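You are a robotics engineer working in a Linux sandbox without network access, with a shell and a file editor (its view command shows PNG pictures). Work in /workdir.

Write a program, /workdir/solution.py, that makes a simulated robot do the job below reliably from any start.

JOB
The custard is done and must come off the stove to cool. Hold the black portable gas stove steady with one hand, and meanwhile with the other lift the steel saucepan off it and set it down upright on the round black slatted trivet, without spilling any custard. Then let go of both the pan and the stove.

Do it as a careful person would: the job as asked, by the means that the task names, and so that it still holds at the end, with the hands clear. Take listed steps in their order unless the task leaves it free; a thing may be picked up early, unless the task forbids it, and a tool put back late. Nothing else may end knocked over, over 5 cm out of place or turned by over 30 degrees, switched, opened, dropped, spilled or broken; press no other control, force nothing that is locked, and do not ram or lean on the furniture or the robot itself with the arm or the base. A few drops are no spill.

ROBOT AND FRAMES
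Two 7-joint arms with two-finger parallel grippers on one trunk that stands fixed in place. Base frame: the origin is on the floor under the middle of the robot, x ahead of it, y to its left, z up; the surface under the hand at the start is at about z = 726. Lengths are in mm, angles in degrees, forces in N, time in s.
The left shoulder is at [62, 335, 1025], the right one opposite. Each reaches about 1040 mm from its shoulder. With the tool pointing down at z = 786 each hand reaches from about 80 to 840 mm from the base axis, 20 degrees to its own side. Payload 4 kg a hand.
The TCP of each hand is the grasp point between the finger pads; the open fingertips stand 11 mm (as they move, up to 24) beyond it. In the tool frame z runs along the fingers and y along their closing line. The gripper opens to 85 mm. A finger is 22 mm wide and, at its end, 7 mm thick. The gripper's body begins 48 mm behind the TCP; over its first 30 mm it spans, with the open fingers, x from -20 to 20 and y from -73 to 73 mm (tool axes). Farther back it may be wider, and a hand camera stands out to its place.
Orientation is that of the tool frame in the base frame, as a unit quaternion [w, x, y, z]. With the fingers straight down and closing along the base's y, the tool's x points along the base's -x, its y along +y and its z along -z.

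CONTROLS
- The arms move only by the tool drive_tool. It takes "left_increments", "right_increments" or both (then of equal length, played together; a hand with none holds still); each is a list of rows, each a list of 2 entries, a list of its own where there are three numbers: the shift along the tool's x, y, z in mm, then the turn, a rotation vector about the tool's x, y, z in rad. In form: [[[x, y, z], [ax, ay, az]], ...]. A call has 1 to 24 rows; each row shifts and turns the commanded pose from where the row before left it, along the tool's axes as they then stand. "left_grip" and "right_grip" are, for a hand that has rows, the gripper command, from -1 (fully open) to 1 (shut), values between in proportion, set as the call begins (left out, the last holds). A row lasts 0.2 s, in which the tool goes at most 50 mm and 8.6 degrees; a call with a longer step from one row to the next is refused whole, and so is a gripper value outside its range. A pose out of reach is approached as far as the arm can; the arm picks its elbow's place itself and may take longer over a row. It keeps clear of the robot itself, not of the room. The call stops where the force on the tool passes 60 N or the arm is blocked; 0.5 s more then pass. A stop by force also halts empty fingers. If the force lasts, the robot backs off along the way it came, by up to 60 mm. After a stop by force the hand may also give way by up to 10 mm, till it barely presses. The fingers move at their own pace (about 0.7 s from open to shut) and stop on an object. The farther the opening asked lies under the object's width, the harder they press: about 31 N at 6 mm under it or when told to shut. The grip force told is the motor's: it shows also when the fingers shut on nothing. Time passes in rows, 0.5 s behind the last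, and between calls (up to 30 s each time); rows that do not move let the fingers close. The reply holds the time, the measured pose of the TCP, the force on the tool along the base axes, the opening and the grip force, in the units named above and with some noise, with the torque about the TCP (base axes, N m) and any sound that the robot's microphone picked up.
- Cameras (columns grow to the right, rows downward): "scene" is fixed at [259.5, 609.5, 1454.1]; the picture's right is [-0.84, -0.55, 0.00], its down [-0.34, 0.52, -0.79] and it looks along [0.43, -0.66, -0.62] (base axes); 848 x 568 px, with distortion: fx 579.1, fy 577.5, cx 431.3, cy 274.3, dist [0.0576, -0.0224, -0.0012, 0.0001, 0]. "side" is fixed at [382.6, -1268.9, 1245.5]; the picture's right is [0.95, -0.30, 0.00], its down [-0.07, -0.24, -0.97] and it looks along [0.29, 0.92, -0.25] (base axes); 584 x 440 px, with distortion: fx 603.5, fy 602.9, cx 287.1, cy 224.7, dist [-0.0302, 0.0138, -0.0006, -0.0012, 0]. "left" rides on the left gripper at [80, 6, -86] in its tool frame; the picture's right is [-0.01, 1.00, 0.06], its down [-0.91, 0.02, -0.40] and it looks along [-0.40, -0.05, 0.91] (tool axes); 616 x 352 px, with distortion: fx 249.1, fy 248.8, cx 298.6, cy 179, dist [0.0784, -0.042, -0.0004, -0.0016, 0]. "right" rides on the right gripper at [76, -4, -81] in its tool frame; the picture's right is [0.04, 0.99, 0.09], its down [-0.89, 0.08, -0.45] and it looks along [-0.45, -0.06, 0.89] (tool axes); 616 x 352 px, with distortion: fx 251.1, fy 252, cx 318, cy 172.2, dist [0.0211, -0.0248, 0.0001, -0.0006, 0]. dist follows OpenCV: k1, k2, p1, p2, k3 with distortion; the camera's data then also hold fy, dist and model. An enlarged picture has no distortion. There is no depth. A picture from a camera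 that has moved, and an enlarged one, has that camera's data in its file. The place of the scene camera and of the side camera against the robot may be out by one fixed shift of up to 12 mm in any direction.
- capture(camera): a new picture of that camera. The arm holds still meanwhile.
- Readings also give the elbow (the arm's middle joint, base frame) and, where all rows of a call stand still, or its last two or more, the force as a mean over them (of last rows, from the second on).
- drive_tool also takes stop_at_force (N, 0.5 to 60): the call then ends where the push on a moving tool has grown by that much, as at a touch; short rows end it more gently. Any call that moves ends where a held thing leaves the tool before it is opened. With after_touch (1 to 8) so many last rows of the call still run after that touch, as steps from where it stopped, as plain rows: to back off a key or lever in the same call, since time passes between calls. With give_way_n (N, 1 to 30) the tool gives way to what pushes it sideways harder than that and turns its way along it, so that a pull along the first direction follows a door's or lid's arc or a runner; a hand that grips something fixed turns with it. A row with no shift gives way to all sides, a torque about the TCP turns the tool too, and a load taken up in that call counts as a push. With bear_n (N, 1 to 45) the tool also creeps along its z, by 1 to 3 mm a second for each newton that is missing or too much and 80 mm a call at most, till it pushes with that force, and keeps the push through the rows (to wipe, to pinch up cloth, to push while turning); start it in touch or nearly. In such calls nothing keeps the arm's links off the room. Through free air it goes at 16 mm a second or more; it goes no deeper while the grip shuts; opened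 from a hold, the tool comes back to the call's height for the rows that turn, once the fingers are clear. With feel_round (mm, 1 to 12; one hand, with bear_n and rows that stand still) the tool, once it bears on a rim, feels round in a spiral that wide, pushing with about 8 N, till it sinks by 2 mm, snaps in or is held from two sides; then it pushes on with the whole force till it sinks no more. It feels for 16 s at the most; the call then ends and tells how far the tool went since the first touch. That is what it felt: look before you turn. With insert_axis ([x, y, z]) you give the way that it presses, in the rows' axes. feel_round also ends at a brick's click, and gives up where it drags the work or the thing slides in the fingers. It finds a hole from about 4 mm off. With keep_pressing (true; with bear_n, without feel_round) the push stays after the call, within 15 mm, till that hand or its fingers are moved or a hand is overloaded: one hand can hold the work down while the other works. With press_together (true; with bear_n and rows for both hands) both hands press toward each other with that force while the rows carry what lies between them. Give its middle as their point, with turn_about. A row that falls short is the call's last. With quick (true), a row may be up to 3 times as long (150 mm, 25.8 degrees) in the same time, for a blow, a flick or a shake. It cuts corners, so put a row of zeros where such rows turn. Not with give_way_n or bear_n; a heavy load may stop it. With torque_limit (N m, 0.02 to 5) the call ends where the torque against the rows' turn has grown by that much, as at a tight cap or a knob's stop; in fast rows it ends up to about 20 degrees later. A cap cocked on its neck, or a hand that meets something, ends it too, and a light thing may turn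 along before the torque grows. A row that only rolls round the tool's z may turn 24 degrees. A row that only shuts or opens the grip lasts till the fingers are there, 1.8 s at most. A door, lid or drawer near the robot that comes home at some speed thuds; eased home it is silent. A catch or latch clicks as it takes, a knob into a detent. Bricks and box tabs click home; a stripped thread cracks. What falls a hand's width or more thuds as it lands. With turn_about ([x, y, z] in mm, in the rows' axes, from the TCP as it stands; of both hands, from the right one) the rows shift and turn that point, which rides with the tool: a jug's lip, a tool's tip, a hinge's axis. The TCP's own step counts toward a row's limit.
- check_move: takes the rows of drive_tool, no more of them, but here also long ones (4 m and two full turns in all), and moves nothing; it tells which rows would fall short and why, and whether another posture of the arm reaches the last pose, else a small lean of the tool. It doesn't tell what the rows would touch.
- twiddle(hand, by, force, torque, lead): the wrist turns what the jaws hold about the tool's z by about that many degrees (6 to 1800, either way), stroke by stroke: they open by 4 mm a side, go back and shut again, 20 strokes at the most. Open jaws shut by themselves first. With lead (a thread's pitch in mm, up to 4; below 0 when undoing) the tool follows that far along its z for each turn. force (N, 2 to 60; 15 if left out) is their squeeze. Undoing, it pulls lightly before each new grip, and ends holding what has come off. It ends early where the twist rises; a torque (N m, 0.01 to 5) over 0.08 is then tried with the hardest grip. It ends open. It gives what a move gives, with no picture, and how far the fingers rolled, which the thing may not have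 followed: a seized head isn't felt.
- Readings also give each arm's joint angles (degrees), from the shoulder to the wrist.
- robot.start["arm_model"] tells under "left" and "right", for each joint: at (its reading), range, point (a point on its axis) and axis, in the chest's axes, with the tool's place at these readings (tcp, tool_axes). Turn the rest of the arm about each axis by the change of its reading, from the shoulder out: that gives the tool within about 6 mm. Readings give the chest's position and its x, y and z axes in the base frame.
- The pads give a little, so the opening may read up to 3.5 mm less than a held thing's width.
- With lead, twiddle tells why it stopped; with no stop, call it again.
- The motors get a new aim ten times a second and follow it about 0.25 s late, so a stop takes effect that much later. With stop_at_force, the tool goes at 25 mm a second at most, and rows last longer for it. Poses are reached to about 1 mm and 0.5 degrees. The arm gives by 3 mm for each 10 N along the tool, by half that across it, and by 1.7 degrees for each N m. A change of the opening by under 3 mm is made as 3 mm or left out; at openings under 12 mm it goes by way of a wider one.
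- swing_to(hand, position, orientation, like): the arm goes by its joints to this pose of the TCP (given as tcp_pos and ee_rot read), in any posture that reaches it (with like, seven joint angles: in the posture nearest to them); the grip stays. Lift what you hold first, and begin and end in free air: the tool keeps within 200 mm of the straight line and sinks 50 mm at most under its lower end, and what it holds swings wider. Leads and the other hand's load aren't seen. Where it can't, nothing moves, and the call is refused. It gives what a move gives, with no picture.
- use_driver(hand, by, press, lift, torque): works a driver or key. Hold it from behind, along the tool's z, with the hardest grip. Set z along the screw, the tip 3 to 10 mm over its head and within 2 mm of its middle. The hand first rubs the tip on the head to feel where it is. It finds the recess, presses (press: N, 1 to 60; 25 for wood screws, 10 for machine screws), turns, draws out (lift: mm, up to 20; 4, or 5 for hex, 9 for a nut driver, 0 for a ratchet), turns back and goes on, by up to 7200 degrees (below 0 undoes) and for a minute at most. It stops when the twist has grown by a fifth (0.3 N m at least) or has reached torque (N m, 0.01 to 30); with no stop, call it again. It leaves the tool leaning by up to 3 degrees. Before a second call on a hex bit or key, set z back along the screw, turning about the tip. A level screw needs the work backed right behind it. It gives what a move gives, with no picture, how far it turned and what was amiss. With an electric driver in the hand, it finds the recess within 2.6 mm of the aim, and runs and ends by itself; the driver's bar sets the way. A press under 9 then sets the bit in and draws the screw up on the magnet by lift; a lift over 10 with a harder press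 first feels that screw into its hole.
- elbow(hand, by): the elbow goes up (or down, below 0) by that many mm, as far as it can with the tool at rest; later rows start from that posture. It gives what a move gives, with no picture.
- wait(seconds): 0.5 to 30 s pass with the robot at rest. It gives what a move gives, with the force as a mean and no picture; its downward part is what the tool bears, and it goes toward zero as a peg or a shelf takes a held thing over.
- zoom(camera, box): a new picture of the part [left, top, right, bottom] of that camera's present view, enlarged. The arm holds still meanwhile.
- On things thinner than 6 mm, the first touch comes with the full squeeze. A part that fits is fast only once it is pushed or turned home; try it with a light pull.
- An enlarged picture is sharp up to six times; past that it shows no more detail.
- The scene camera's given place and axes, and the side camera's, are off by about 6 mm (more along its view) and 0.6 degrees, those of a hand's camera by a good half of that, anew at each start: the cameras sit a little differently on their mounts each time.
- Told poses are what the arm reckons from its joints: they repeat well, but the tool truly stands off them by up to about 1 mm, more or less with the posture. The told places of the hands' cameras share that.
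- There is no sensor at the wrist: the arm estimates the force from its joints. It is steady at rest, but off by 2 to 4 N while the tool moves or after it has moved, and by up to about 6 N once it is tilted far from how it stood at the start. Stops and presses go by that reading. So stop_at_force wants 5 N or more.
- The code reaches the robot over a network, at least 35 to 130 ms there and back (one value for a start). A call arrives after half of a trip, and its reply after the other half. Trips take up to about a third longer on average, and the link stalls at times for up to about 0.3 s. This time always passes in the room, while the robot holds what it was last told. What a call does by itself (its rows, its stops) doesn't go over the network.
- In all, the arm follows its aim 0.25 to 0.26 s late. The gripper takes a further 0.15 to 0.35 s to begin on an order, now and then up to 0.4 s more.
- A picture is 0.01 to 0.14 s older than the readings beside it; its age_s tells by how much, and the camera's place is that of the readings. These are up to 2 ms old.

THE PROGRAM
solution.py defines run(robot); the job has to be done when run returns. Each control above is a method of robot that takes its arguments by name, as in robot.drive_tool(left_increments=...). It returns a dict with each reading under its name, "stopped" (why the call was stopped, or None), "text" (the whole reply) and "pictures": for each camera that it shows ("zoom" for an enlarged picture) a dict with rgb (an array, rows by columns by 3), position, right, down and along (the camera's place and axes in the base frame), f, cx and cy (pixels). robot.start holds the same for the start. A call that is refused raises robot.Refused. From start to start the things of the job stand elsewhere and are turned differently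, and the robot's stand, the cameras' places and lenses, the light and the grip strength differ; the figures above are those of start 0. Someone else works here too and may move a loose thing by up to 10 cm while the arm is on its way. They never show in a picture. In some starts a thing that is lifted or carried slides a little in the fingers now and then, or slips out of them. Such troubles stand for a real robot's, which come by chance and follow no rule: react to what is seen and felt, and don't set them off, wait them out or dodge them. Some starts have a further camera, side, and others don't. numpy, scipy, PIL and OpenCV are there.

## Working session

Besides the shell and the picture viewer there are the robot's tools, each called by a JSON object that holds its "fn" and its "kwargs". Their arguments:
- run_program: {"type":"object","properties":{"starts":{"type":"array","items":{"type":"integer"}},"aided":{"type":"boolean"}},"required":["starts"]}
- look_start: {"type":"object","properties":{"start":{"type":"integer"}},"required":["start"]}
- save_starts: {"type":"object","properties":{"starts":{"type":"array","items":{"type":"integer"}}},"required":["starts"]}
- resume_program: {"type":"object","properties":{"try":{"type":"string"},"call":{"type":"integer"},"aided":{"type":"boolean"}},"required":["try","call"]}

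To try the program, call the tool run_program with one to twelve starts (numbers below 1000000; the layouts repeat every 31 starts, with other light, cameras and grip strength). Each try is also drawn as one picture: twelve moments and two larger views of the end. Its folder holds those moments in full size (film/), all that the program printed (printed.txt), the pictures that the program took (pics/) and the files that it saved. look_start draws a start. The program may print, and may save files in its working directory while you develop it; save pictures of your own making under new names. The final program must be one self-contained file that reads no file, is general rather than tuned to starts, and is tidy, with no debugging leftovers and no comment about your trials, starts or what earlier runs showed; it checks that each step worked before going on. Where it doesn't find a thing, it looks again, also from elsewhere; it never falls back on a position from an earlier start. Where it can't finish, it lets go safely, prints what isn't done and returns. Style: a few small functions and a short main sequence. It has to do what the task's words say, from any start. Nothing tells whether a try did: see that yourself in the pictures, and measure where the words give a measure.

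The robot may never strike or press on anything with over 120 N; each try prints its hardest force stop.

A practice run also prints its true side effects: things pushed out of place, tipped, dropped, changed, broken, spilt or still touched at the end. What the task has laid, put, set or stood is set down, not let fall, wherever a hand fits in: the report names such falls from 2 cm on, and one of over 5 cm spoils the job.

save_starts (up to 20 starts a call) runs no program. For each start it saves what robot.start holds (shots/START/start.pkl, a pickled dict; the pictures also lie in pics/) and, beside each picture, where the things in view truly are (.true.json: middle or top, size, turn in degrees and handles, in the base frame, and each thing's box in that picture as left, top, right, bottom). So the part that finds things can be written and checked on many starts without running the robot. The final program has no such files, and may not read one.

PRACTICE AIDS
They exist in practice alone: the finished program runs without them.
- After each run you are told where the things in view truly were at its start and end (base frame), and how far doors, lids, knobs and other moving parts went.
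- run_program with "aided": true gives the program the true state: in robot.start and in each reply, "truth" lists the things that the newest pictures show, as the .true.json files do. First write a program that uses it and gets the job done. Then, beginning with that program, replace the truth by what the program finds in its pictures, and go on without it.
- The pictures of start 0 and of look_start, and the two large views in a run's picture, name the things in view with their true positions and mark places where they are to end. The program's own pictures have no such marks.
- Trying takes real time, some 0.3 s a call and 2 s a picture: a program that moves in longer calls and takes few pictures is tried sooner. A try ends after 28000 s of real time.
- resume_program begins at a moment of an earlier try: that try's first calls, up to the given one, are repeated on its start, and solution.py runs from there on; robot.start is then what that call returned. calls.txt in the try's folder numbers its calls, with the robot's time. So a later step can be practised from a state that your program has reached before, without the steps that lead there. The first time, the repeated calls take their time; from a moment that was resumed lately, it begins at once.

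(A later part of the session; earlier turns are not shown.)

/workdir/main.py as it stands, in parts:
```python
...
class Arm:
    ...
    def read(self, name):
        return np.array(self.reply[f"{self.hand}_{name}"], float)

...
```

{"fn": "run_program", "kwargs": {"starts": [127,129,124,136], "aided": true}}

```text
start 127: the program ran to its end; ended at 151 s after 68 calls; force stops 0; side effects: none; picture: runs/025_start127/film.png
truly, at the start (base frame, mm): portable gas stove middle [796.0, -63.0, 769.0], turned -88.0 degrees; saucepan middle [821.0, 37.0, 880.0], turned 75.0 degrees; trivet top [453.0, 507.0, 740.0], turned 145.0 degrees; whisk middle [473.0, -550.0, 742.0], turned -86.0 degrees; spoon rest middle [636.0, -512.0, 737.0], turned -114.0 degrees; bag of plain flour middle [546.0, -847.0, 815.0], turned 137.0 degrees; lid middle [655.0, 452.0, 811.0], turned 52.0 degrees; vanilla jar middle [655.0, 452.0, 770.0], turned 52.0 degrees; trivet middle [453.0, 507.0, 731.0], turned 145.0 degrees
truly, at the end (base frame, mm): portable gas stove middle [796.0, -63.0, 769.0], turned -88.0 degrees; saucepan middle [460.0, 585.0, 791.0], turned 87.0 degrees; trivet top [453.0, 507.0, 740.0], turned 145.0 degrees; cartridge lever middle [649.0, -147.0, 785.0], slid to 0.1 (shut 0.0, open 23.0); gas knob middle [656.0, -199.0, 763.0], turned to 0.0 degrees (shut 0.0, open 160.0); pan support tray middle [801.0, -31.0, 809.0], turned -88.0 degrees; cartridge lid middle [807.0, -207.0, 798.0], turned to -0.0 degrees (shut 0.0, open 100.0); gas cartridge middle [801.0, -194.0, 769.0], turned 92.0 degrees; trivet middle [453.0, 507.0, 731.0], turned 145.0 degrees; lid middle [655.0, 452.0, 811.0], turned 52.0 degrees
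truly, parts that move: cartridge lever slides from 0 (shut) to 23 (open) mm: 0 at the start, 0 to 0.1 on the way, 0.1 at the end; gas knob turns from 0 (shut) to 160 (open) degrees: 0 at the start, 0 to 0 on the way, 0 at the end; cartridge lid turns from 0 (shut) to 100 (open) degrees: -0 at the start, -0 to -0 on the way, -0 at the end; dial turns from 0 (shut) to 355 (open) degrees: 0 at the start, 0 to 0 on the way, 0 at the end
The pan stands on the trivet.

start 129: the program ran to its end; ended at 163 s after 78 calls; force stops 0; side effects: none; picture: runs/025_start129/film.png
truly, at the start (base frame, mm): portable gas stove middle [748.0, -151.0, 754.0], turned -108.0 degrees; saucepan middle [804.0, -66.0, 863.0], turned 55.0 degrees; trivet top [571.0, 110.0, 725.0], turned 62.0 degrees; cartridge lever middle [583.0, -182.0, 770.0], slid to 0.0 (shut 0.0, open 22.0); gas knob middle [573.0, -232.0, 748.0], turned to 0.0 degrees (shut 0.0, open 160.0); cartridge lid middle [710.0, -288.0, 783.0], turned to -0.0 degrees (shut 0.0, open 100.0); trivet middle [571.0, 110.0, 717.0], turned 62.0 degrees; gas cartridge middle [710.0, -275.0, 754.0], turned 72.0 degrees; pan support tray middle [763.0, -123.0, 794.0], turned -108.0 degrees
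truly, at the end (base frame, mm): portable gas stove middle [748.0, -151.0, 754.0], turned -108.0 degrees; saucepan middle [623.0, 153.0, 776.0], turned 42.0 degrees; trivet top [571.0, 110.0, 725.0], turned 62.0 degrees; cartridge lever middle [583.0, -181.0, 770.0], slid to 0.1 (shut 0.0, open 22.0); gas knob middle [573.0, -231.0, 748.0], turned to 0.0 degrees (shut 0.0, open 160.0); cartridge lid middle [711.0, -288.0, 783.0], turned to -0.0 degrees (shut 0.0, open 100.0); pan support tray middle [760.0, -119.0, 794.0], turned -106.0 degrees; gas cartridge middle [710.0, -274.0, 754.0], turned 72.0 degrees; trivet middle [571.0, 110.0, 717.0], turned 62.0 degrees
truly, parts that move: cartridge lever slides from 0 (shut) to 22 (open) mm: 0 at the start, 0 to 0.1 on the way, 0.1 at the end; gas knob turns from 0 (shut) to 160 (open) degrees: 0 at the start, 0 to 0 on the way, 0 at the end; cartridge lid turns from 0 (shut) to 100 (open) degrees: -0 at the start, -0 to -0 on the way, -0 at the end; dial turns from 0 (shut) to 355 (open) degrees: 0 at the start, 0 to 0 on the way, 0 at the end; kitchen scale tare button slides from 0 (shut) to 2 (open) mm: -0 at the start, -0 to -0 on the way, -0 at the end
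The pan stands on the trivet.

start 124: the program ran to its end; ended at 185 s after 86 calls; force stops 0; side effects: none; picture: runs/025_start124/film.png
truly, at the start (base frame, mm): portable gas stove middle [770.0, -266.0, 773.0], turned -84.0 degrees; saucepan middle [792.0, -147.0, 885.0], turned 76.0 degrees; trivet top [690.0, 260.0, 743.0], turned -141.0 degrees; cartridge lever middle [627.0, -362.0, 789.0], slid to 0.0 (shut 0.0, open 23.0); gas knob middle [638.0, -414.0, 767.0], turned to 0.0 degrees (shut 0.0, open 160.0); whisk middle [439.0, -576.0, 745.0], turned -95.0 degrees; pan support tray middle [773.0, -233.0, 814.0], turned -84.0 degrees
truly, at the end (base frame, mm): portable gas stove middle [770.0, -266.0, 773.0], turned -84.0 degrees; saucepan middle [723.0, 335.0, 796.0], turned 76.0 degrees; trivet top [690.0, 260.0, 743.0], turned -141.0 degrees; cartridge lever middle [627.0, -362.0, 789.0], slid to 0.1 (shut 0.0, open 23.0); gas knob middle [639.0, -414.0, 767.0], turned to 0.0 degrees (shut 0.0, open 160.0); pan support tray middle [773.0, -233.0, 814.0], turned -84.0 degrees; cartridge lid middle [792.0, -410.0, 803.0], turned to -0.0 degrees (shut 0.0, open 100.0); gas cartridge middle [785.0, -398.0, 773.0], turned 96.0 degrees; whisk middle [439.0, -576.0, 745.0], turned -95.0 degrees; spoon rest middle [635.0, -581.0, 740.0], turned -105.0 degrees; trivet middle [690.0, 260.0, 735.0], turned -141.0 degrees
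truly, parts that move: cartridge lever slides from 0 (shut) to 23 (open) mm: 0 at the start, 0 to 0.1 on the way, 0.1 at the end; gas knob turns from 0 (shut) to 160 (open) degrees: 0 at the start, 0 to 0 on the way, 0 at the end; cartridge lid turns from 0 (shut) to 100 (open) degrees: -0 at the start, -0 to -0 on the way, -0 at the end; dial turns from 0 (shut) to 355 (open) degrees: 0 at the start, 0 to 0 on the way, 0 at the end
The pan stands on the trivet.

start 136: the program ran to its end; ended at 134 s after 58 calls; force stops 0; side effects: none; picture: runs/025_start136/film.png
truly, at the start (base frame, mm): portable gas stove middle [845.0, -142.0, 768.0], turned -90.0 degrees; saucepan middle [874.0, -42.0, 879.0], turned 72.0 degrees; trivet top [455.0, 223.0, 738.0], turned 18.0 degrees; trivet middle [455.0, 223.0, 729.0], turned 18.0 degrees; cartridge lever middle [693.0, -221.0, 784.0], slid to 0.0 (shut 0.0, open 23.0)
truly, at the end (base frame, mm): portable gas stove middle [845.0, -141.0, 768.0], turned -91.0 degrees; saucepan middle [816.0, -20.0, 879.0], turned 99.0 degrees; trivet top [455.0, 223.0, 738.0], turned 18.0 degrees; cartridge lever middle [693.0, -221.0, 784.0], slid to 0.1 (shut 0.0, open 23.0); gas knob middle [698.0, -273.0, 761.0], turned to 0.0 degrees (shut 0.0, open 160.0); pan support tray middle [851.0, -109.0, 808.0], turned -91.0 degrees; cartridge lid middle [850.0, -287.0, 797.0], turned to -0.0 degrees (shut 0.0, open 100.0); gas cartridge middle [845.0, -274.0, 768.0], turned 89.0 degrees; whisk middle [492.0, -531.0, 740.0], turned -90.0 degrees; spoon rest middle [674.0, -507.0, 734.0], turned -102.0 degrees
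truly, parts that move: cartridge lever slides from 0 (shut) to 23 (open) mm: 0 at the start, 0 to 0.1 on the way, 0.1 at the end; gas knob turns from 0 (shut) to 160 (open) degrees: 0 at the start, 0 to 0 on the way, 0 at the end; cartridge lid turns from 0 (shut) to 100 (open) degrees: -0 at the start, -0 to -0 on the way, -0 at the end
Not done: the pan is not known to stand on the trivet, as injected.
```

```bash
cd /workdir && for d in runs/025_*; do echo "$d: $(grep -h 'ERR final\|MOVED\|REFUSED\|False' $d/log.txt | sed 's/ERR //; s/array//g' | tr '\n' ';' | sed 's/  */ /g') held=$(grep -c 'held thing' $d/log.txt)"; done; cp main.py solution.py; python3 - <<'E'
import ast,re
s=open('/workdir/solution.py').read(); t=ast.parse(s)
names=[n.name for n in ast.walk(t) if isinstance(n,(ast.FunctionDef,ast.ClassDef))]+[x.id for n in t.body if isinstance(n,ast.Assign) for x in ast.walk(n.targets[0]) if isinstance(x,ast.Name)]
print('unused',[n for n in set(names) if len(re.findall(r'\b'+n+r'\b',s))<2],'longest line',max(map(len,s.split('\n'))),'lines',s.count('\n'))
E
```

```text
runs/025_start124:  = pan_still_there False; = touch_stove False;TRIVET MOVED {'scene': ([696.07, 262.26, 743.26]), 'side': ([695.97, 262.48, 743.26])};final [14.61 1.26] tilt 0; held=1
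runs/025_start127: TRIVET MOVED {'scene': ([456.15, 507.57, 739.4 ]), 'side': ([452.78, 507.88, 739.4 ])};final [3.07 3.1 ] tilt 0; held=0
runs/025_start129: TRIVET MOVED {'side': ([569.48, 108.02, 724.12])};final [-2.25 -5.85] tilt 0; held=3
runs/025_start136:  held=0
unused [] longest line 122 lines 800
```

{"fn": "run_program", "kwargs": {"starts": [20,21,22,23,24,25,26,27,28,29,30]}}

```text
start 20: the program ran to its end; ended at 149 s after 71 calls; force stops 0; side effects: none; picture: runs/026_start20/film.png
truly, at the start (base frame, mm): portable gas stove middle [766.0, -160.0, 766.0], turned -85.0 degrees; saucepan middle [786.0, -59.0, 876.0], turned 77.0 degrees; trivet top [603.0, 223.0, 736.0], turned -120.0 degrees; lid middle [446.0, 434.0, 842.0], turned -7.0 degrees; trivet middle [603.0, 223.0, 728.0], turned -120.0 degrees; cartridge lever middle [623.0, -252.0, 782.0], slid to 0.0 (shut 0.0, open 22.0); single cream carton middle [446.0, 434.0, 782.0], turned -7.0 degrees; gas knob middle [633.0, -303.0, 759.0], turned to 0.0 degrees (shut 0.0, open 160.0)
truly, at the end (base frame, mm): portable gas stove middle [767.0, -160.0, 766.0], turned -86.0 degrees; saucepan middle [665.0, 277.0, 788.0], turned 43.0 degrees; trivet top [603.0, 223.0, 736.0], turned -120.0 degrees; cartridge lever middle [624.0, -251.0, 782.0], slid to 0.1 (shut 0.0, open 22.0); gas knob middle [634.0, -302.0, 759.0], turned to 0.0 degrees (shut 0.0, open 160.0); pan support tray middle [770.0, -128.0, 805.0], turned -86.0 degrees; cartridge lid middle [784.0, -302.0, 795.0], turned to -0.0 degrees (shut 0.0, open 100.0); gas cartridge middle [778.0, -290.0, 766.0], turned 94.0 degrees; lid middle [446.0, 434.0, 842.0], turned -7.0 degrees; whisk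 middle [387.0, -533.0, 738.0], turned -95.0 degrees; trivet middle [603.0, 223.0, 728.0], turned -120.0 degrees; single cream carton middle [446.0, 434.0, 782.0], turned -7.0 degrees
truly, parts that move: cartridge lever slides from 0 (shut) to 22 (open) mm: 0 at the start, 0 to 0.1 on the way, 0.1 at the end; gas knob turns from 0 (shut) to 160 (open) degrees: 0 at the start, 0 to 0 on the way, 0 at the end; cartridge lid turns from 0 (shut) to 100 (open) degrees: -0 at the start, -0 to -0 on the way, -0 at the end; dial turns from 0 (shut) to 355 (open) degrees: 0 at the start, 0 to 0 on the way, 0 at the end; kitchen scale tare button slides from 0 (shut) to 2 (open) mm: -0 at the start, -0 to -0 on the way, -0 at the end
The pan stands on the trivet.

start 21: the program ran to its end; ended at 153 s after 68 calls; force stops 0; side effects: none; picture: runs/026_start21/film.png
truly, at the start (base frame, mm): portable gas stove middle [766.0, -194.0, 781.0], turned -97.0 degrees; saucepan middle [807.0, -95.0, 896.0], turned 66.0 degrees; trivet top [602.0, 428.0, 751.0], turned 21.0 degrees; cartridge lever middle [602.0, -259.0, 798.0], slid to 0.0 (shut 0.0, open 23.0); lid middle [739.0, 153.0, 825.0], turned -2.0 degrees; trivet middle [602.0, 428.0, 742.0], turned 21.0 degrees; gas knob middle [602.0, -313.0, 775.0], turned to 0.0 degrees (shut 0.0, open 160.0); dried yeast jar middle [739.0, 153.0, 782.0], turned -2.0 degrees; pan support tray middle [776.0, -162.0, 822.0], turned -97.0 degrees
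truly, at the end (base frame, mm): portable gas stove middle [767.0, -194.0, 781.0], turned -97.0 degrees; saucepan middle [617.0, 503.0, 804.0], turned 80.0 degrees; trivet top [602.0, 428.0, 751.0], turned 21.0 degrees; cartridge lever middle [603.0, -258.0, 798.0], slid to 0.1 (shut 0.0, open 23.0); gas knob middle [602.0, -312.0, 775.0], turned to 0.0 degrees (shut 0.0, open 160.0); pan support tray middle [773.0, -158.0, 822.0], turned -95.0 degrees; cartridge lid middle [756.0, -343.0, 811.0], turned to -0.0 degrees (shut 0.0, open 100.0); gas cartridge middle [752.0, -330.0, 781.0], turned 83.0 degrees; trivet middle [602.0, 428.0, 742.0], turned 21.0 degrees; whisk middle [384.0, -612.0, 753.0], turned -96.0 degrees; lid middle [739.0, 153.0, 825.0], turned -2.0 degrees
truly, parts that move: cartridge lever slides from 0 (shut) to 23 (open) mm: 0 at the start, 0 to 0.1 on the way, 0.1 at the end; gas knob turns from 0 (shut) to 160 (open) degrees: 0 at the start, 0 to 0 on the way, 0 at the end; cartridge lid turns from 0 (shut) to 100 (open) degrees: -0 at the start, -0 to -0 on the way, -0 at the end; dial turns from 0 (shut) to 355 (open) degrees: 0 at the start, 0 to 0 on the way, 0 at the end; kitchen scale tare button slides from 0 (shut) to 2 (open) mm: -0 at the start, -0 to -0 on the way, -0 at the end
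The pan stands on the trivet.

start 22: the program ran to its end; ended at 149 s after 68 calls; force stops 0; side effects: none; picture: runs/026_start22/film.png
truly, at the start (base frame, mm): portable gas stove middle [803.0, -245.0, 767.0], turned -102.0 degrees; saucepan middle [851.0, -152.0, 878.0], turned 61.0 degrees; trivet top [643.0, 281.0, 737.0], turned 48.0 degrees; lid middle [577.0, -110.0, 810.0], turned 78.0 degrees; trivet middle [643.0, 281.0, 729.0], turned 48.0 degrees; whisk middle [453.0, -540.0, 739.0], turned -91.0 degrees; cinnamon jar middle [577.0, -110.0, 768.0], turned 78.0 degrees
truly, at the end (base frame, mm): portable gas stove middle [803.0, -245.0, 767.0], turned -102.0 degrees; saucepan middle [662.0, 355.0, 790.0], turned 78.0 degrees; trivet top [643.0, 281.0, 737.0], turned 48.0 degrees; cartridge lever middle [639.0, -293.0, 783.0], slid to 0.1 (shut 0.0, open 23.0); lid middle [577.0, -110.0, 810.0], turned 78.0 degrees; gas knob middle [634.0, -346.0, 761.0], turned to 0.0 degrees (shut 0.0, open 160.0); cinnamon jar middle [577.0, -110.0, 768.0], turned 78.0 degrees; pan support tray middle [815.0, -214.0, 807.0], turned -102.0 degrees; cartridge lid middle [780.0, -388.0, 796.0], turned to -0.0 degrees (shut 0.0, open 100.0); gas cartridge middle [778.0, -375.0, 767.0], turned 78.0 degrees; whisk middle [453.0, -540.0, 739.0], turned -91.0 degrees; spoon rest middle [603.0, -549.0, 735.0], turned -111.0 degrees; trivet middle [643.0, 281.0, 729.0], turned 48.0 degrees
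truly, parts that move: cartridge lever slides from 0 (shut) to 23 (open) mm: 0 at the start, 0 to 0.1 on the way, 0.1 at the end; gas knob turns from 0 (shut) to 160 (open) degrees: 0 at the start, 0 to 0 on the way, 0 at the end; cartridge lid turns from 0 (shut) to 100 (open) degrees: -0 at the start, -0 to -0 on the way, -0 at the end; kitchen scale tare button slides from 0 (shut) to 2 (open) mm: -0 at the start, -0 to -0 on the way, -0 at the end
The pan stands on the trivet.

start 23: the program ran to its end; ended at 154 s after 68 calls; force stops 0; side effects: none; picture: runs/026_start23/film.png
truly, at the start (base frame, mm): portable gas stove middle [764.0, -187.0, 760.0], turned -81.0 degrees; saucepan middle [751.0, -81.0, 870.0], turned 78.0 degrees; trivet top [434.0, 385.0, 731.0], turned -19.0 degrees; cartridge lever middle [629.0, -289.0, 776.0], slid to 0.0 (shut 0.0, open 22.0); gas knob middle [643.0, -339.0, 754.0], turned to 0.0 degrees (shut 0.0, open 160.0); pan support tray middle [765.0, -155.0, 800.0], turned -81.0 degrees; lid middle [591.0, -480.0, 802.0], turned -97.0 degrees; cartridge lid middle [793.0, -328.0, 789.0], turned to -0.0 degrees (shut 0.0, open 100.0); trivet middle [434.0, 385.0, 722.0], turned -19.0 degrees; nutmeg jar middle [591.0, -480.0, 760.0], turned -97.0 degrees; gas cartridge middle [786.0, -316.0, 760.0], turned 99.0 degrees
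truly, at the end (base frame, mm): portable gas stove middle [764.0, -187.0, 760.0], turned -81.0 degrees; saucepan middle [450.0, 459.0, 782.0], turned 71.0 degrees; trivet top [434.0, 385.0, 731.0], turned -19.0 degrees; cartridge lever middle [629.0, -289.0, 776.0], slid to 0.1 (shut 0.0, open 22.0); gas knob middle [643.0, -339.0, 754.0], turned to 0.0 degrees (shut 0.0, open 160.0); lid middle [591.0, -480.0, 802.0], turned -97.0 degrees; pan support tray middle [765.0, -154.0, 800.0], turned -81.0 degrees; nutmeg jar middle [591.0, -480.0, 760.0], turned -97.0 degrees; cartridge lid middle [793.0, -327.0, 789.0], turned to -0.0 degrees (shut 0.0, open 100.0); gas cartridge middle [786.0, -316.0, 760.0], turned 99.0 degrees; whisk middle [429.0, -578.0, 733.0], turned -90.0 degrees; trivet middle [434.0, 385.0, 722.0], turned -19.0 degrees; stoneware mixing bowl middle [808.0, -576.0, 763.0], turned -37.0 degrees
truly, parts that move: cartridge lever slides from 0 (shut) to 22 (open) mm: 0 at the start, 0 to 0.1 on the way, 0.1 at the end; gas knob turns from 0 (shut) to 160 (open) degrees: 0 at the start, 0 to 0 on the way, 0 at the end; cartridge lid turns from 0 (shut) to 100 (open) degrees: -0 at the start, -0 to -0 on the way, -0 at the end
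The pan stands on the trivet.

start 24: the program ran to its end; ended at 159 s after 73 calls; force stops 0; side effects: none; picture: runs/026_start24/film.png
truly, at the start (base frame, mm): portable gas stove middle [699.0, -228.0, 773.0], turned -106.0 degrees; saucepan middle [754.0, -140.0, 883.0], turned 57.0 degrees; trivet top [412.0, 65.0, 743.0], turned -56.0 degrees; trivet middle [412.0, 65.0, 734.0], turned -56.0 degrees; cartridge lever middle [532.0, -263.0, 789.0], slid to 0.0 (shut 0.0, open 23.0); gas knob middle [523.0, -315.0, 766.0], turned to 0.0 degrees (shut 0.0, open 160.0); cartridge lid middle [665.0, -369.0, 802.0], turned to -0.0 degrees (shut 0.0, open 100.0); whisk middle [408.0, -543.0, 745.0], turned -95.0 degrees; gas cartridge middle [663.0, -355.0, 772.0], turned 74.0 degrees; bag of bread flour middle [457.0, 460.0, 815.0], turned 178.0 degrees; pan support tray middle [714.0, -199.0, 813.0], turned -106.0 degrees
truly, at the end (base frame, mm): portable gas stove middle [699.0, -228.0, 773.0], turned -106.0 degrees; saucepan middle [371.0, 127.0, 795.0], turned 129.0 degrees; trivet top [412.0, 65.0, 743.0], turned -56.0 degrees; cartridge lever middle [532.0, -263.0, 788.0], slid to 0.1 (shut 0.0, open 23.0); gas knob middle [523.0, -314.0, 766.0], turned to 0.0 degrees (shut 0.0, open 160.0); cartridge lid middle [665.0, -369.0, 802.0], turned to -0.0 degrees (shut 0.0, open 100.0); pan support tray middle [714.0, -199.0, 813.0], turned -106.0 degrees; gas cartridge middle [664.0, -355.0, 772.0], turned 74.0 degrees; whisk middle [408.0, -543.0, 745.0], turned -95.0 degrees; trivet middle [412.0, 65.0, 734.0], turned -56.0 degrees; spoon rest middle [553.0, -553.0, 738.0], turned -59.0 degrees
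truly, parts that move: cartridge lever slides from 0 (shut) to 23 (open) mm: 0 at the start, 0 to 0.1 on the way, 0.1 at the end; gas knob turns from 0 (shut) to 160 (open) degrees: 0 at the start, 0 to 0 on the way, 0 at the end; cartridge lid turns from 0 (shut) to 100 (open) degrees: -0 at the start, -0 to -0 on the way, -0 at the end; dial turns from 0 (shut) to 355 (open) degrees: 0 at the start, 0 to 0 on the way, 0 at the end
The pan stands on the trivet.

start 25: the program ran to its end; ended at 158 s after 70 calls; force stops 0; side effects: none; picture: runs/026_start25/film.png
truly, at the start (base frame, mm): portable gas stove middle [766.0, -232.0, 782.0], turned -73.0 degrees; saucepan middle [756.0, -149.0, 895.0], turned 88.0 degrees; trivet top [416.0, 347.0, 751.0], turned -42.0 degrees; lid middle [633.0, 96.0, 825.0], turned 70.0 degrees; cartridge lever middle [642.0, -354.0, 798.0], slid to 0.0 (shut 0.0, open 23.0)
truly, at the end (base frame, mm): portable gas stove middle [766.0, -232.0, 782.0], turned -73.0 degrees; saucepan middle [453.0, 411.0, 805.0], turned 67.0 degrees; trivet top [416.0, 347.0, 751.0], turned -42.0 degrees; cartridge lever middle [642.0, -354.0, 798.0], slid to 0.1 (shut 0.0, open 23.0); gas knob middle [663.0, -404.0, 775.0], turned to 0.0 degrees (shut 0.0, open 160.0); pan support tray middle [761.0, -193.0, 823.0], turned -74.0 degrees; cartridge lid middle [815.0, -372.0, 812.0], turned to -0.0 degrees (shut 0.0, open 100.0); gas cartridge middle [806.0, -361.0, 782.0], turned 107.0 degrees; whisk middle [423.0, -583.0, 753.0], turned -88.0 degrees; spoon rest middle [599.0, -612.0, 747.0], turned -30.0 degrees; trivet middle [416.0, 347.0, 743.0], turned -42.0 degrees
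truly, parts that move: cartridge lever slides from 0 (shut) to 23 (open) mm: 0 at the start, 0 to 0.1 on the way, 0.1 at the end; gas knob turns from 0 (shut) to 160 (open) degrees: 0 at the start, 0 to 0 on the way, 0 at the end; cartridge lid turns from 0 (shut) to 100 (open) degrees: -0 at the start, -0 to -0 on the way, -0 at the end
The pan stands on the trivet.

start 26: the program ran to its end; ended at 199 s after 87 calls; force stops 0; side effects: none; picture: runs/026_start26/film.png
truly, at the start (base frame, mm): portable gas stove middle [778.0, -226.0, 769.0], turned -96.0 degrees; saucepan middle [817.0, -127.0, 882.0], turned 67.0 degrees; trivet top [568.0, 438.0, 738.0], turned -44.0 degrees; caster sugar bag middle [594.0, 77.0, 792.0], turned -27.0 degrees; trivet middle [568.0, 438.0, 730.0], turned -44.0 degrees; cartridge lever middle [617.0, -292.0, 785.0], slid to 0.0 (shut 0.0, open 23.0); gas knob middle [618.0, -345.0, 762.0], turned to 0.0 degrees (shut 0.0, open 160.0)
truly, at the end (base frame, mm): portable gas stove middle [779.0, -226.0, 769.0], turned -96.0 degrees; saucepan middle [570.0, 521.0, 791.0], turned 84.0 degrees; trivet top [568.0, 438.0, 738.0], turned -44.0 degrees; cartridge lever middle [618.0, -292.0, 785.0], slid to 0.1 (shut 0.0, open 23.0); gas knob middle [618.0, -345.0, 762.0], turned to 0.0 degrees (shut 0.0, open 160.0); pan support tray middle [788.0, -194.0, 809.0], turned -96.0 degrees; cartridge lid middle [770.0, -373.0, 799.0], turned to -0.0 degrees (shut 0.0, open 100.0); gas cartridge middle [767.0, -360.0, 769.0], turned 84.0 degrees; caster sugar bag middle [594.0, 77.0, 792.0], turned -27.0 degrees; trivet middle [568.0, 438.0, 730.0], turned -44.0 degrees; whisk middle [383.0, -644.0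, 741.0], turned -95.0 degrees
truly, parts that move: cartridge lever slides from 0 (shut) to 23 (open) mm: 0 at the start, 0 to 0.1 on the way, 0.1 at the end; gas knob turns from 0 (shut) to 160 (open) degrees: 0 at the start, 0 to 0 on the way, 0 at the end; cartridge lid turns from 0 (shut) to 100 (open) degrees: -0 at the start, -0 to -0 on the way, -0 at the end; dial turns from 0 (shut) to 355 (open) degrees: 0 at the start, 0 to 0 on the way, 0 at the end; kitchen scale tare button slides from 0 (shut) to 2 (open) mm: -0 at the start, -0 to -0 on the way, -0 at the end
The pan stands on the trivet.

start 27: the program ran to its end; ended at 157 s after 70 calls; force stops 0; side effects: none; picture: runs/026_start27/film.png
truly, at the start (base frame, mm): portable gas stove middle [799.0, -268.0, 786.0], turned -98.0 degrees; saucepan middle [842.0, -171.0, 899.0], turned 65.0 degrees; trivet top [505.0, 280.0, 755.0], turned -141.0 degrees; cartridge lever middle [634.0, -328.0, 802.0], slid to 0.0 (shut 0.0, open 23.0); trivet middle [505.0, 280.0, 746.0], turned -141.0 degrees; caster sugar bag middle [750.0, 92.0, 809.0], turned 84.0 degrees; gas knob middle [632.0, -382.0, 779.0], turned to 0.0 degrees (shut 0.0, open 160.0)
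truly, at the end (base frame, mm): portable gas stove middle [799.0, -268.0, 786.0], turned -98.0 degrees; saucepan middle [552.0, 340.0, 808.0], turned 55.0 degrees; trivet top [505.0, 280.0, 755.0], turned -141.0 degrees; cartridge lever middle [634.0, -328.0, 802.0], slid to 0.1 (shut 0.0, open 23.0); gas knob middle [632.0, -382.0, 779.0], turned to 0.0 degrees (shut 0.0, open 160.0); pan support tray middle [810.0, -236.0, 827.0], turned -98.0 degrees; cartridge lid middle [784.0, -416.0, 816.0], turned to -0.0 degrees (shut 0.0, open 100.0); gas cartridge middle [781.0, -403.0, 785.0], turned 82.0 degrees; whisk middle [417.0, -575.0, 757.0], turned -98.0 degrees; trivet middle [505.0, 280.0, 746.0], turned -141.0 degrees
truly, parts that move: cartridge lever slides from 0 (shut) to 23 (open) mm: 0 at the start, 0 to 0.1 on the way, 0.1 at the end; gas knob turns from 0 (shut) to 160 (open) degrees: 0 at the start, 0 to 0 on the way, 0 at the end; cartridge lid turns from 0 (shut) to 100 (open) degrees: -0 at the start, -0 to -0 on the way, -0 at the end
The pan stands on the trivet.

start 28: the program ran to its end; ended at 165 s after 74 calls; force stops 0; side effects: none; picture: runs/026_start28/film.png
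truly, at the start (base frame, mm): portable gas stove middle [825.0, -149.0, 773.0], turned -82.0 degrees; saucepan middle [820.0, -47.0, 884.0], turned 47.0 degrees; trivet top [443.0, 220.0, 743.0], turned -42.0 degrees; whisk middle [457.0, -540.0, 745.0], turned -93.0 degrees; trivet middle [443.0, 220.0, 734.0], turned -42.0 degrees; lid middle [699.0, 278.0, 815.0], turned 31.0 degrees
truly, at the end (base frame, mm): portable gas stove middle [825.0, -149.0, 773.0], turned -82.0 degrees; saucepan middle [499.0, 273.0, 795.0], turned 44.0 degrees; trivet top [443.0, 220.0, 743.0], turned -42.0 degrees; cartridge lever middle [686.0, -250.0, 789.0], slid to 0.1 (shut 0.0, open 23.0); gas knob middle [699.0, -301.0, 766.0], turned to 0.0 degrees (shut 0.0, open 160.0); pan support tray middle [826.0, -117.0, 813.0], turned -82.0 degrees; cartridge lid middle [851.0, -293.0, 802.0], turned to -0.0 degrees (shut 0.0, open 100.0); gas cartridge middle [844.0, -281.0, 772.0], turned 98.0 degrees; whisk middle [457.0, -540.0, 745.0], turned -93.0 degrees; trivet middle [443.0, 220.0, 734.0], turned -42.0 degrees; spoon rest middle [674.0, -544.0, 739.0], turned -116.0 degrees
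truly, parts that move: cartridge lever slides from 0 (shut) to 23 (open) mm: 0 at the start, 0 to 0.1 on the way, 0.1 at the end; gas knob turns from 0 (shut) to 160 (open) degrees: 0 at the start, 0 to 0 on the way, 0 at the end; cartridge lid turns from 0 (shut) to 100 (open) degrees: -0 at the start, -0 to -0 on the way, -0 at the end
The pan stands on the trivet.

start 29: the program ran to its end; ended at 159 s after 71 calls; force stops 0; side effects: none; picture: runs/026_start29/film.png
truly, at the start (base frame, mm): portable gas stove middle [778.0, -83.0, 784.0], turned -73.0 degrees; saucepan middle [776.0, 23.0, 897.0], turned 89.0 degrees; trivet top [551.0, 263.0, 754.0], turned 114.0 degrees; cartridge lever middle [655.0, -205.0, 800.0], slid to 0.0 (shut 0.0, open 23.0); gas knob middle [675.0, -254.0, 778.0], turned to 0.0 degrees (shut 0.0, open 160.0); pan support tray middle [774.0, -50.0, 825.0], turned -73.0 degrees; whisk middle [429.0, -502.0, 756.0], turned -89.0 degrees; cartridge lid middle [826.0, -222.0, 814.0], turned to -0.0 degrees (shut 0.0, open 100.0); gas cartridge middle [818.0, -211.0, 784.0], turned 107.0 degrees; trivet middle [551.0, 263.0, 745.0], turned 114.0 degrees
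truly, at the end (base frame, mm): portable gas stove middle [778.0, -83.0, 784.0], turned -73.0 degrees; saucepan middle [493.0, 312.0, 807.0], turned 145.0 degrees; trivet top [552.0, 263.0, 754.0], turned 114.0 degrees; cartridge lever middle [655.0, -204.0, 800.0], slid to 0.1 (shut 0.0, open 23.0); gas knob middle [675.0, -254.0, 778.0], turned to 0.0 degrees (shut 0.0, open 160.0); pan support tray middle [775.0, -51.0, 825.0], turned -74.0 degrees; cartridge lid middle [826.0, -222.0, 814.0], turned to -0.0 degrees (shut 0.0, open 100.0); gas cartridge middle [818.0, -211.0, 784.0], turned 107.0 degrees; trivet middle [552.0, 263.0, 745.0], turned 114.0 degrees; whisk middle [429.0, -502.0, 756.0], turned -89.0 degrees; spoon rest middle [583.0, -517.0, 750.0], turned -99.0 degrees
truly, parts that move: cartridge lever slides from 0 (shut) to 23 (open) mm: 0 at the start, 0 to 0.1 on the way, 0.1 at the end; gas knob turns from 0 (shut) to 160 (open) degrees: 0 at the start, 0 to 0 on the way, 0 at the end; cartridge lid turns from 0 (shut) to 100 (open) degrees: -0 at the start, -0 to -0 on the way, -0 at the end
The pan stands on the trivet.

start 30: the program ran to its end; ended at 160 s after 70 calls; force stops 0; side effects: none; picture: runs/026_start30/film.png
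truly, at the start (base frame, mm): portable gas stove middle [788.0, -193.0, 765.0], turned -111.0 degrees; saucepan middle [858.0, -126.0, 875.0], turned 65.0 degrees; trivet top [648.0, 289.0, 735.0], turned 8.0 degrees; trivet middle [648.0, 289.0, 727.0], turned 8.0 degrees; cartridge lever middle [619.0, -215.0, 781.0], slid to 0.0 (shut 0.0, open 23.0); gas knob middle [606.0, -266.0, 758.0], turned to 0.0 degrees (shut 0.0, open 160.0); caster sugar bag middle [624.0, 552.0, 787.0], turned 130.0 degrees
truly, at the end (base frame, mm): portable gas stove middle [788.0, -193.0, 765.0], turned -111.0 degrees; saucepan middle [593.0, 332.0, 787.0], turned 150.0 degrees; trivet top [648.0, 289.0, 735.0], turned 8.0 degrees; cartridge lever middle [619.0, -215.0, 780.0], slid to 0.1 (shut 0.0, open 23.0); gas knob middle [606.0, -265.0, 758.0], turned to 0.0 degrees (shut 0.0, open 160.0); cartridge lid middle [743.0, -330.0, 794.0], turned to -0.0 degrees (shut 0.0, open 100.0); pan support tray middle [803.0, -164.0, 804.0], turned -111.0 degrees; gas cartridge middle [743.0, -317.0, 765.0], turned 69.0 degrees; trivet middle [648.0, 289.0, 727.0], turned 8.0 degrees; whisk middle [435.0, -567.0, 737.0], turned -94.0 degrees; caster sugar bag middle [624.0, 552.0, 787.0], turned 130.0 degrees
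truly, parts that move: cartridge lever slides from 0 (shut) to 23 (open) mm: 0 at the start, 0 to 0.1 on the way, 0.1 at the end; gas knob turns from 0 (shut) to 160 (open) degrees: 0 at the start, 0 to 0 on the way, 0 at the end; cartridge lid turns from 0 (shut) to 100 (open) degrees: -0 at the start, -0 to -0 on the way, -0 at the end; dial turns from 0 (shut) to 355 (open) degrees: 0 at the start, 0 to 0 on the way, 0 at the end
The pan stands on the trivet.
```

```bash
cd /workdir && cmp main.py solution.py && wc -l solution.py && ls runs | tail -15 && cat runs/026_start26/printed.txt && cat runs/026_start26/calls.txt | cut -c1-160
```

```text
800 solution.py
025_start124
025_start127
025_start129
025_start136
026_start20
026_start21
026_start22
026_start23
026_start24
026_start25
026_start26
026_start27
026_start28
026_start29
026_start30
The pan stands on the trivet.
1 8.9 s swing_to
2 8.9 s capture
3 10.9 s swing_to
4 10.9 s capture
5 11.0 s zoom
6 13.2 s drive_tool
7 19.7 s swing_to
8 21.2 s drive_tool
9 21.3 s capture
10 27.2 s drive_tool
11 28.2 s wait
12 32.3 s drive_tool
13 34.1 s drive_tool
14 35.1 s wait
15 40.7 s swing_to
16 40.7 s capture
17 46.4 s swing_to
18 46.4 s capture
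19 50.6 s swing_to
20 50.7 s capture
21 55.7 s swing_to
22 55.8 s capture
23 55.8 s zoom
24 55.9 s capture
25 56.0 s capture
26 59.9 s swing_to
27 60.0 s capture
28 60.0 s zoom
29 62.5 s drive_tool
30 67.0 s swing_to
31 73.2 s drive_tool
32 73.2 s capture
33 76.2 s drive_tool
34 77.2 s wait
35 80.0 s drive_tool
36 81.3 s drive_tool
37 83.7 s drive_tool
38 86.2 s drive_tool
39 88.7 s drive_tool
40 90.4 s drive_tool
41 92.7 s drive_tool
42 94.0 s drive_tool
43 96.0 s drive_tool
44 98.5 s drive_tool
45 104.7 s swing_to
46 104.7 s capture
47 104.8 s zoom
48 106.7 s drive_tool
49 111.0 s swing_to
50 117.1 s drive_tool
51 117.1 s capture
52 120.2 s drive_tool
53 121.2 s wait
54 124.0 s drive_tool
55 125.3 s drive_tool
56 127.2 s drive_tool
57 128.2 s wait
58 131.0 s drive_tool
59 134.8 s drive_tool
60 135.8 s wait
61 135.9 s capture
62 140.9 s drive_tool
63 141.9 s wait
64 147.6 s drive_tool
65 151.4 s elbow
66 151.5 s capture
67 151.6 s capture
68 151.7 s check_move
69 157.4 s drive_tool
70 162.5 s drive_tool
71 165.9 s drive_tool
72 166.9 s wait
73 167.0 s capture
74 167.0 s capture
75 168.9 s wait
76 172.6 s drive_tool
77 175.5 s drive_tool
78 179.5 s drive_tool
79 181.2 s drive_tool
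80 182.6 s drive_tool
81 184.5 s drive_tool
82 187.0 s drive_tool
83 195.6 s swing_to
84 195.7 s capture
85 195.7 s zoom
86 197.2 s drive_tool
87 198.7 s drive_tool
```

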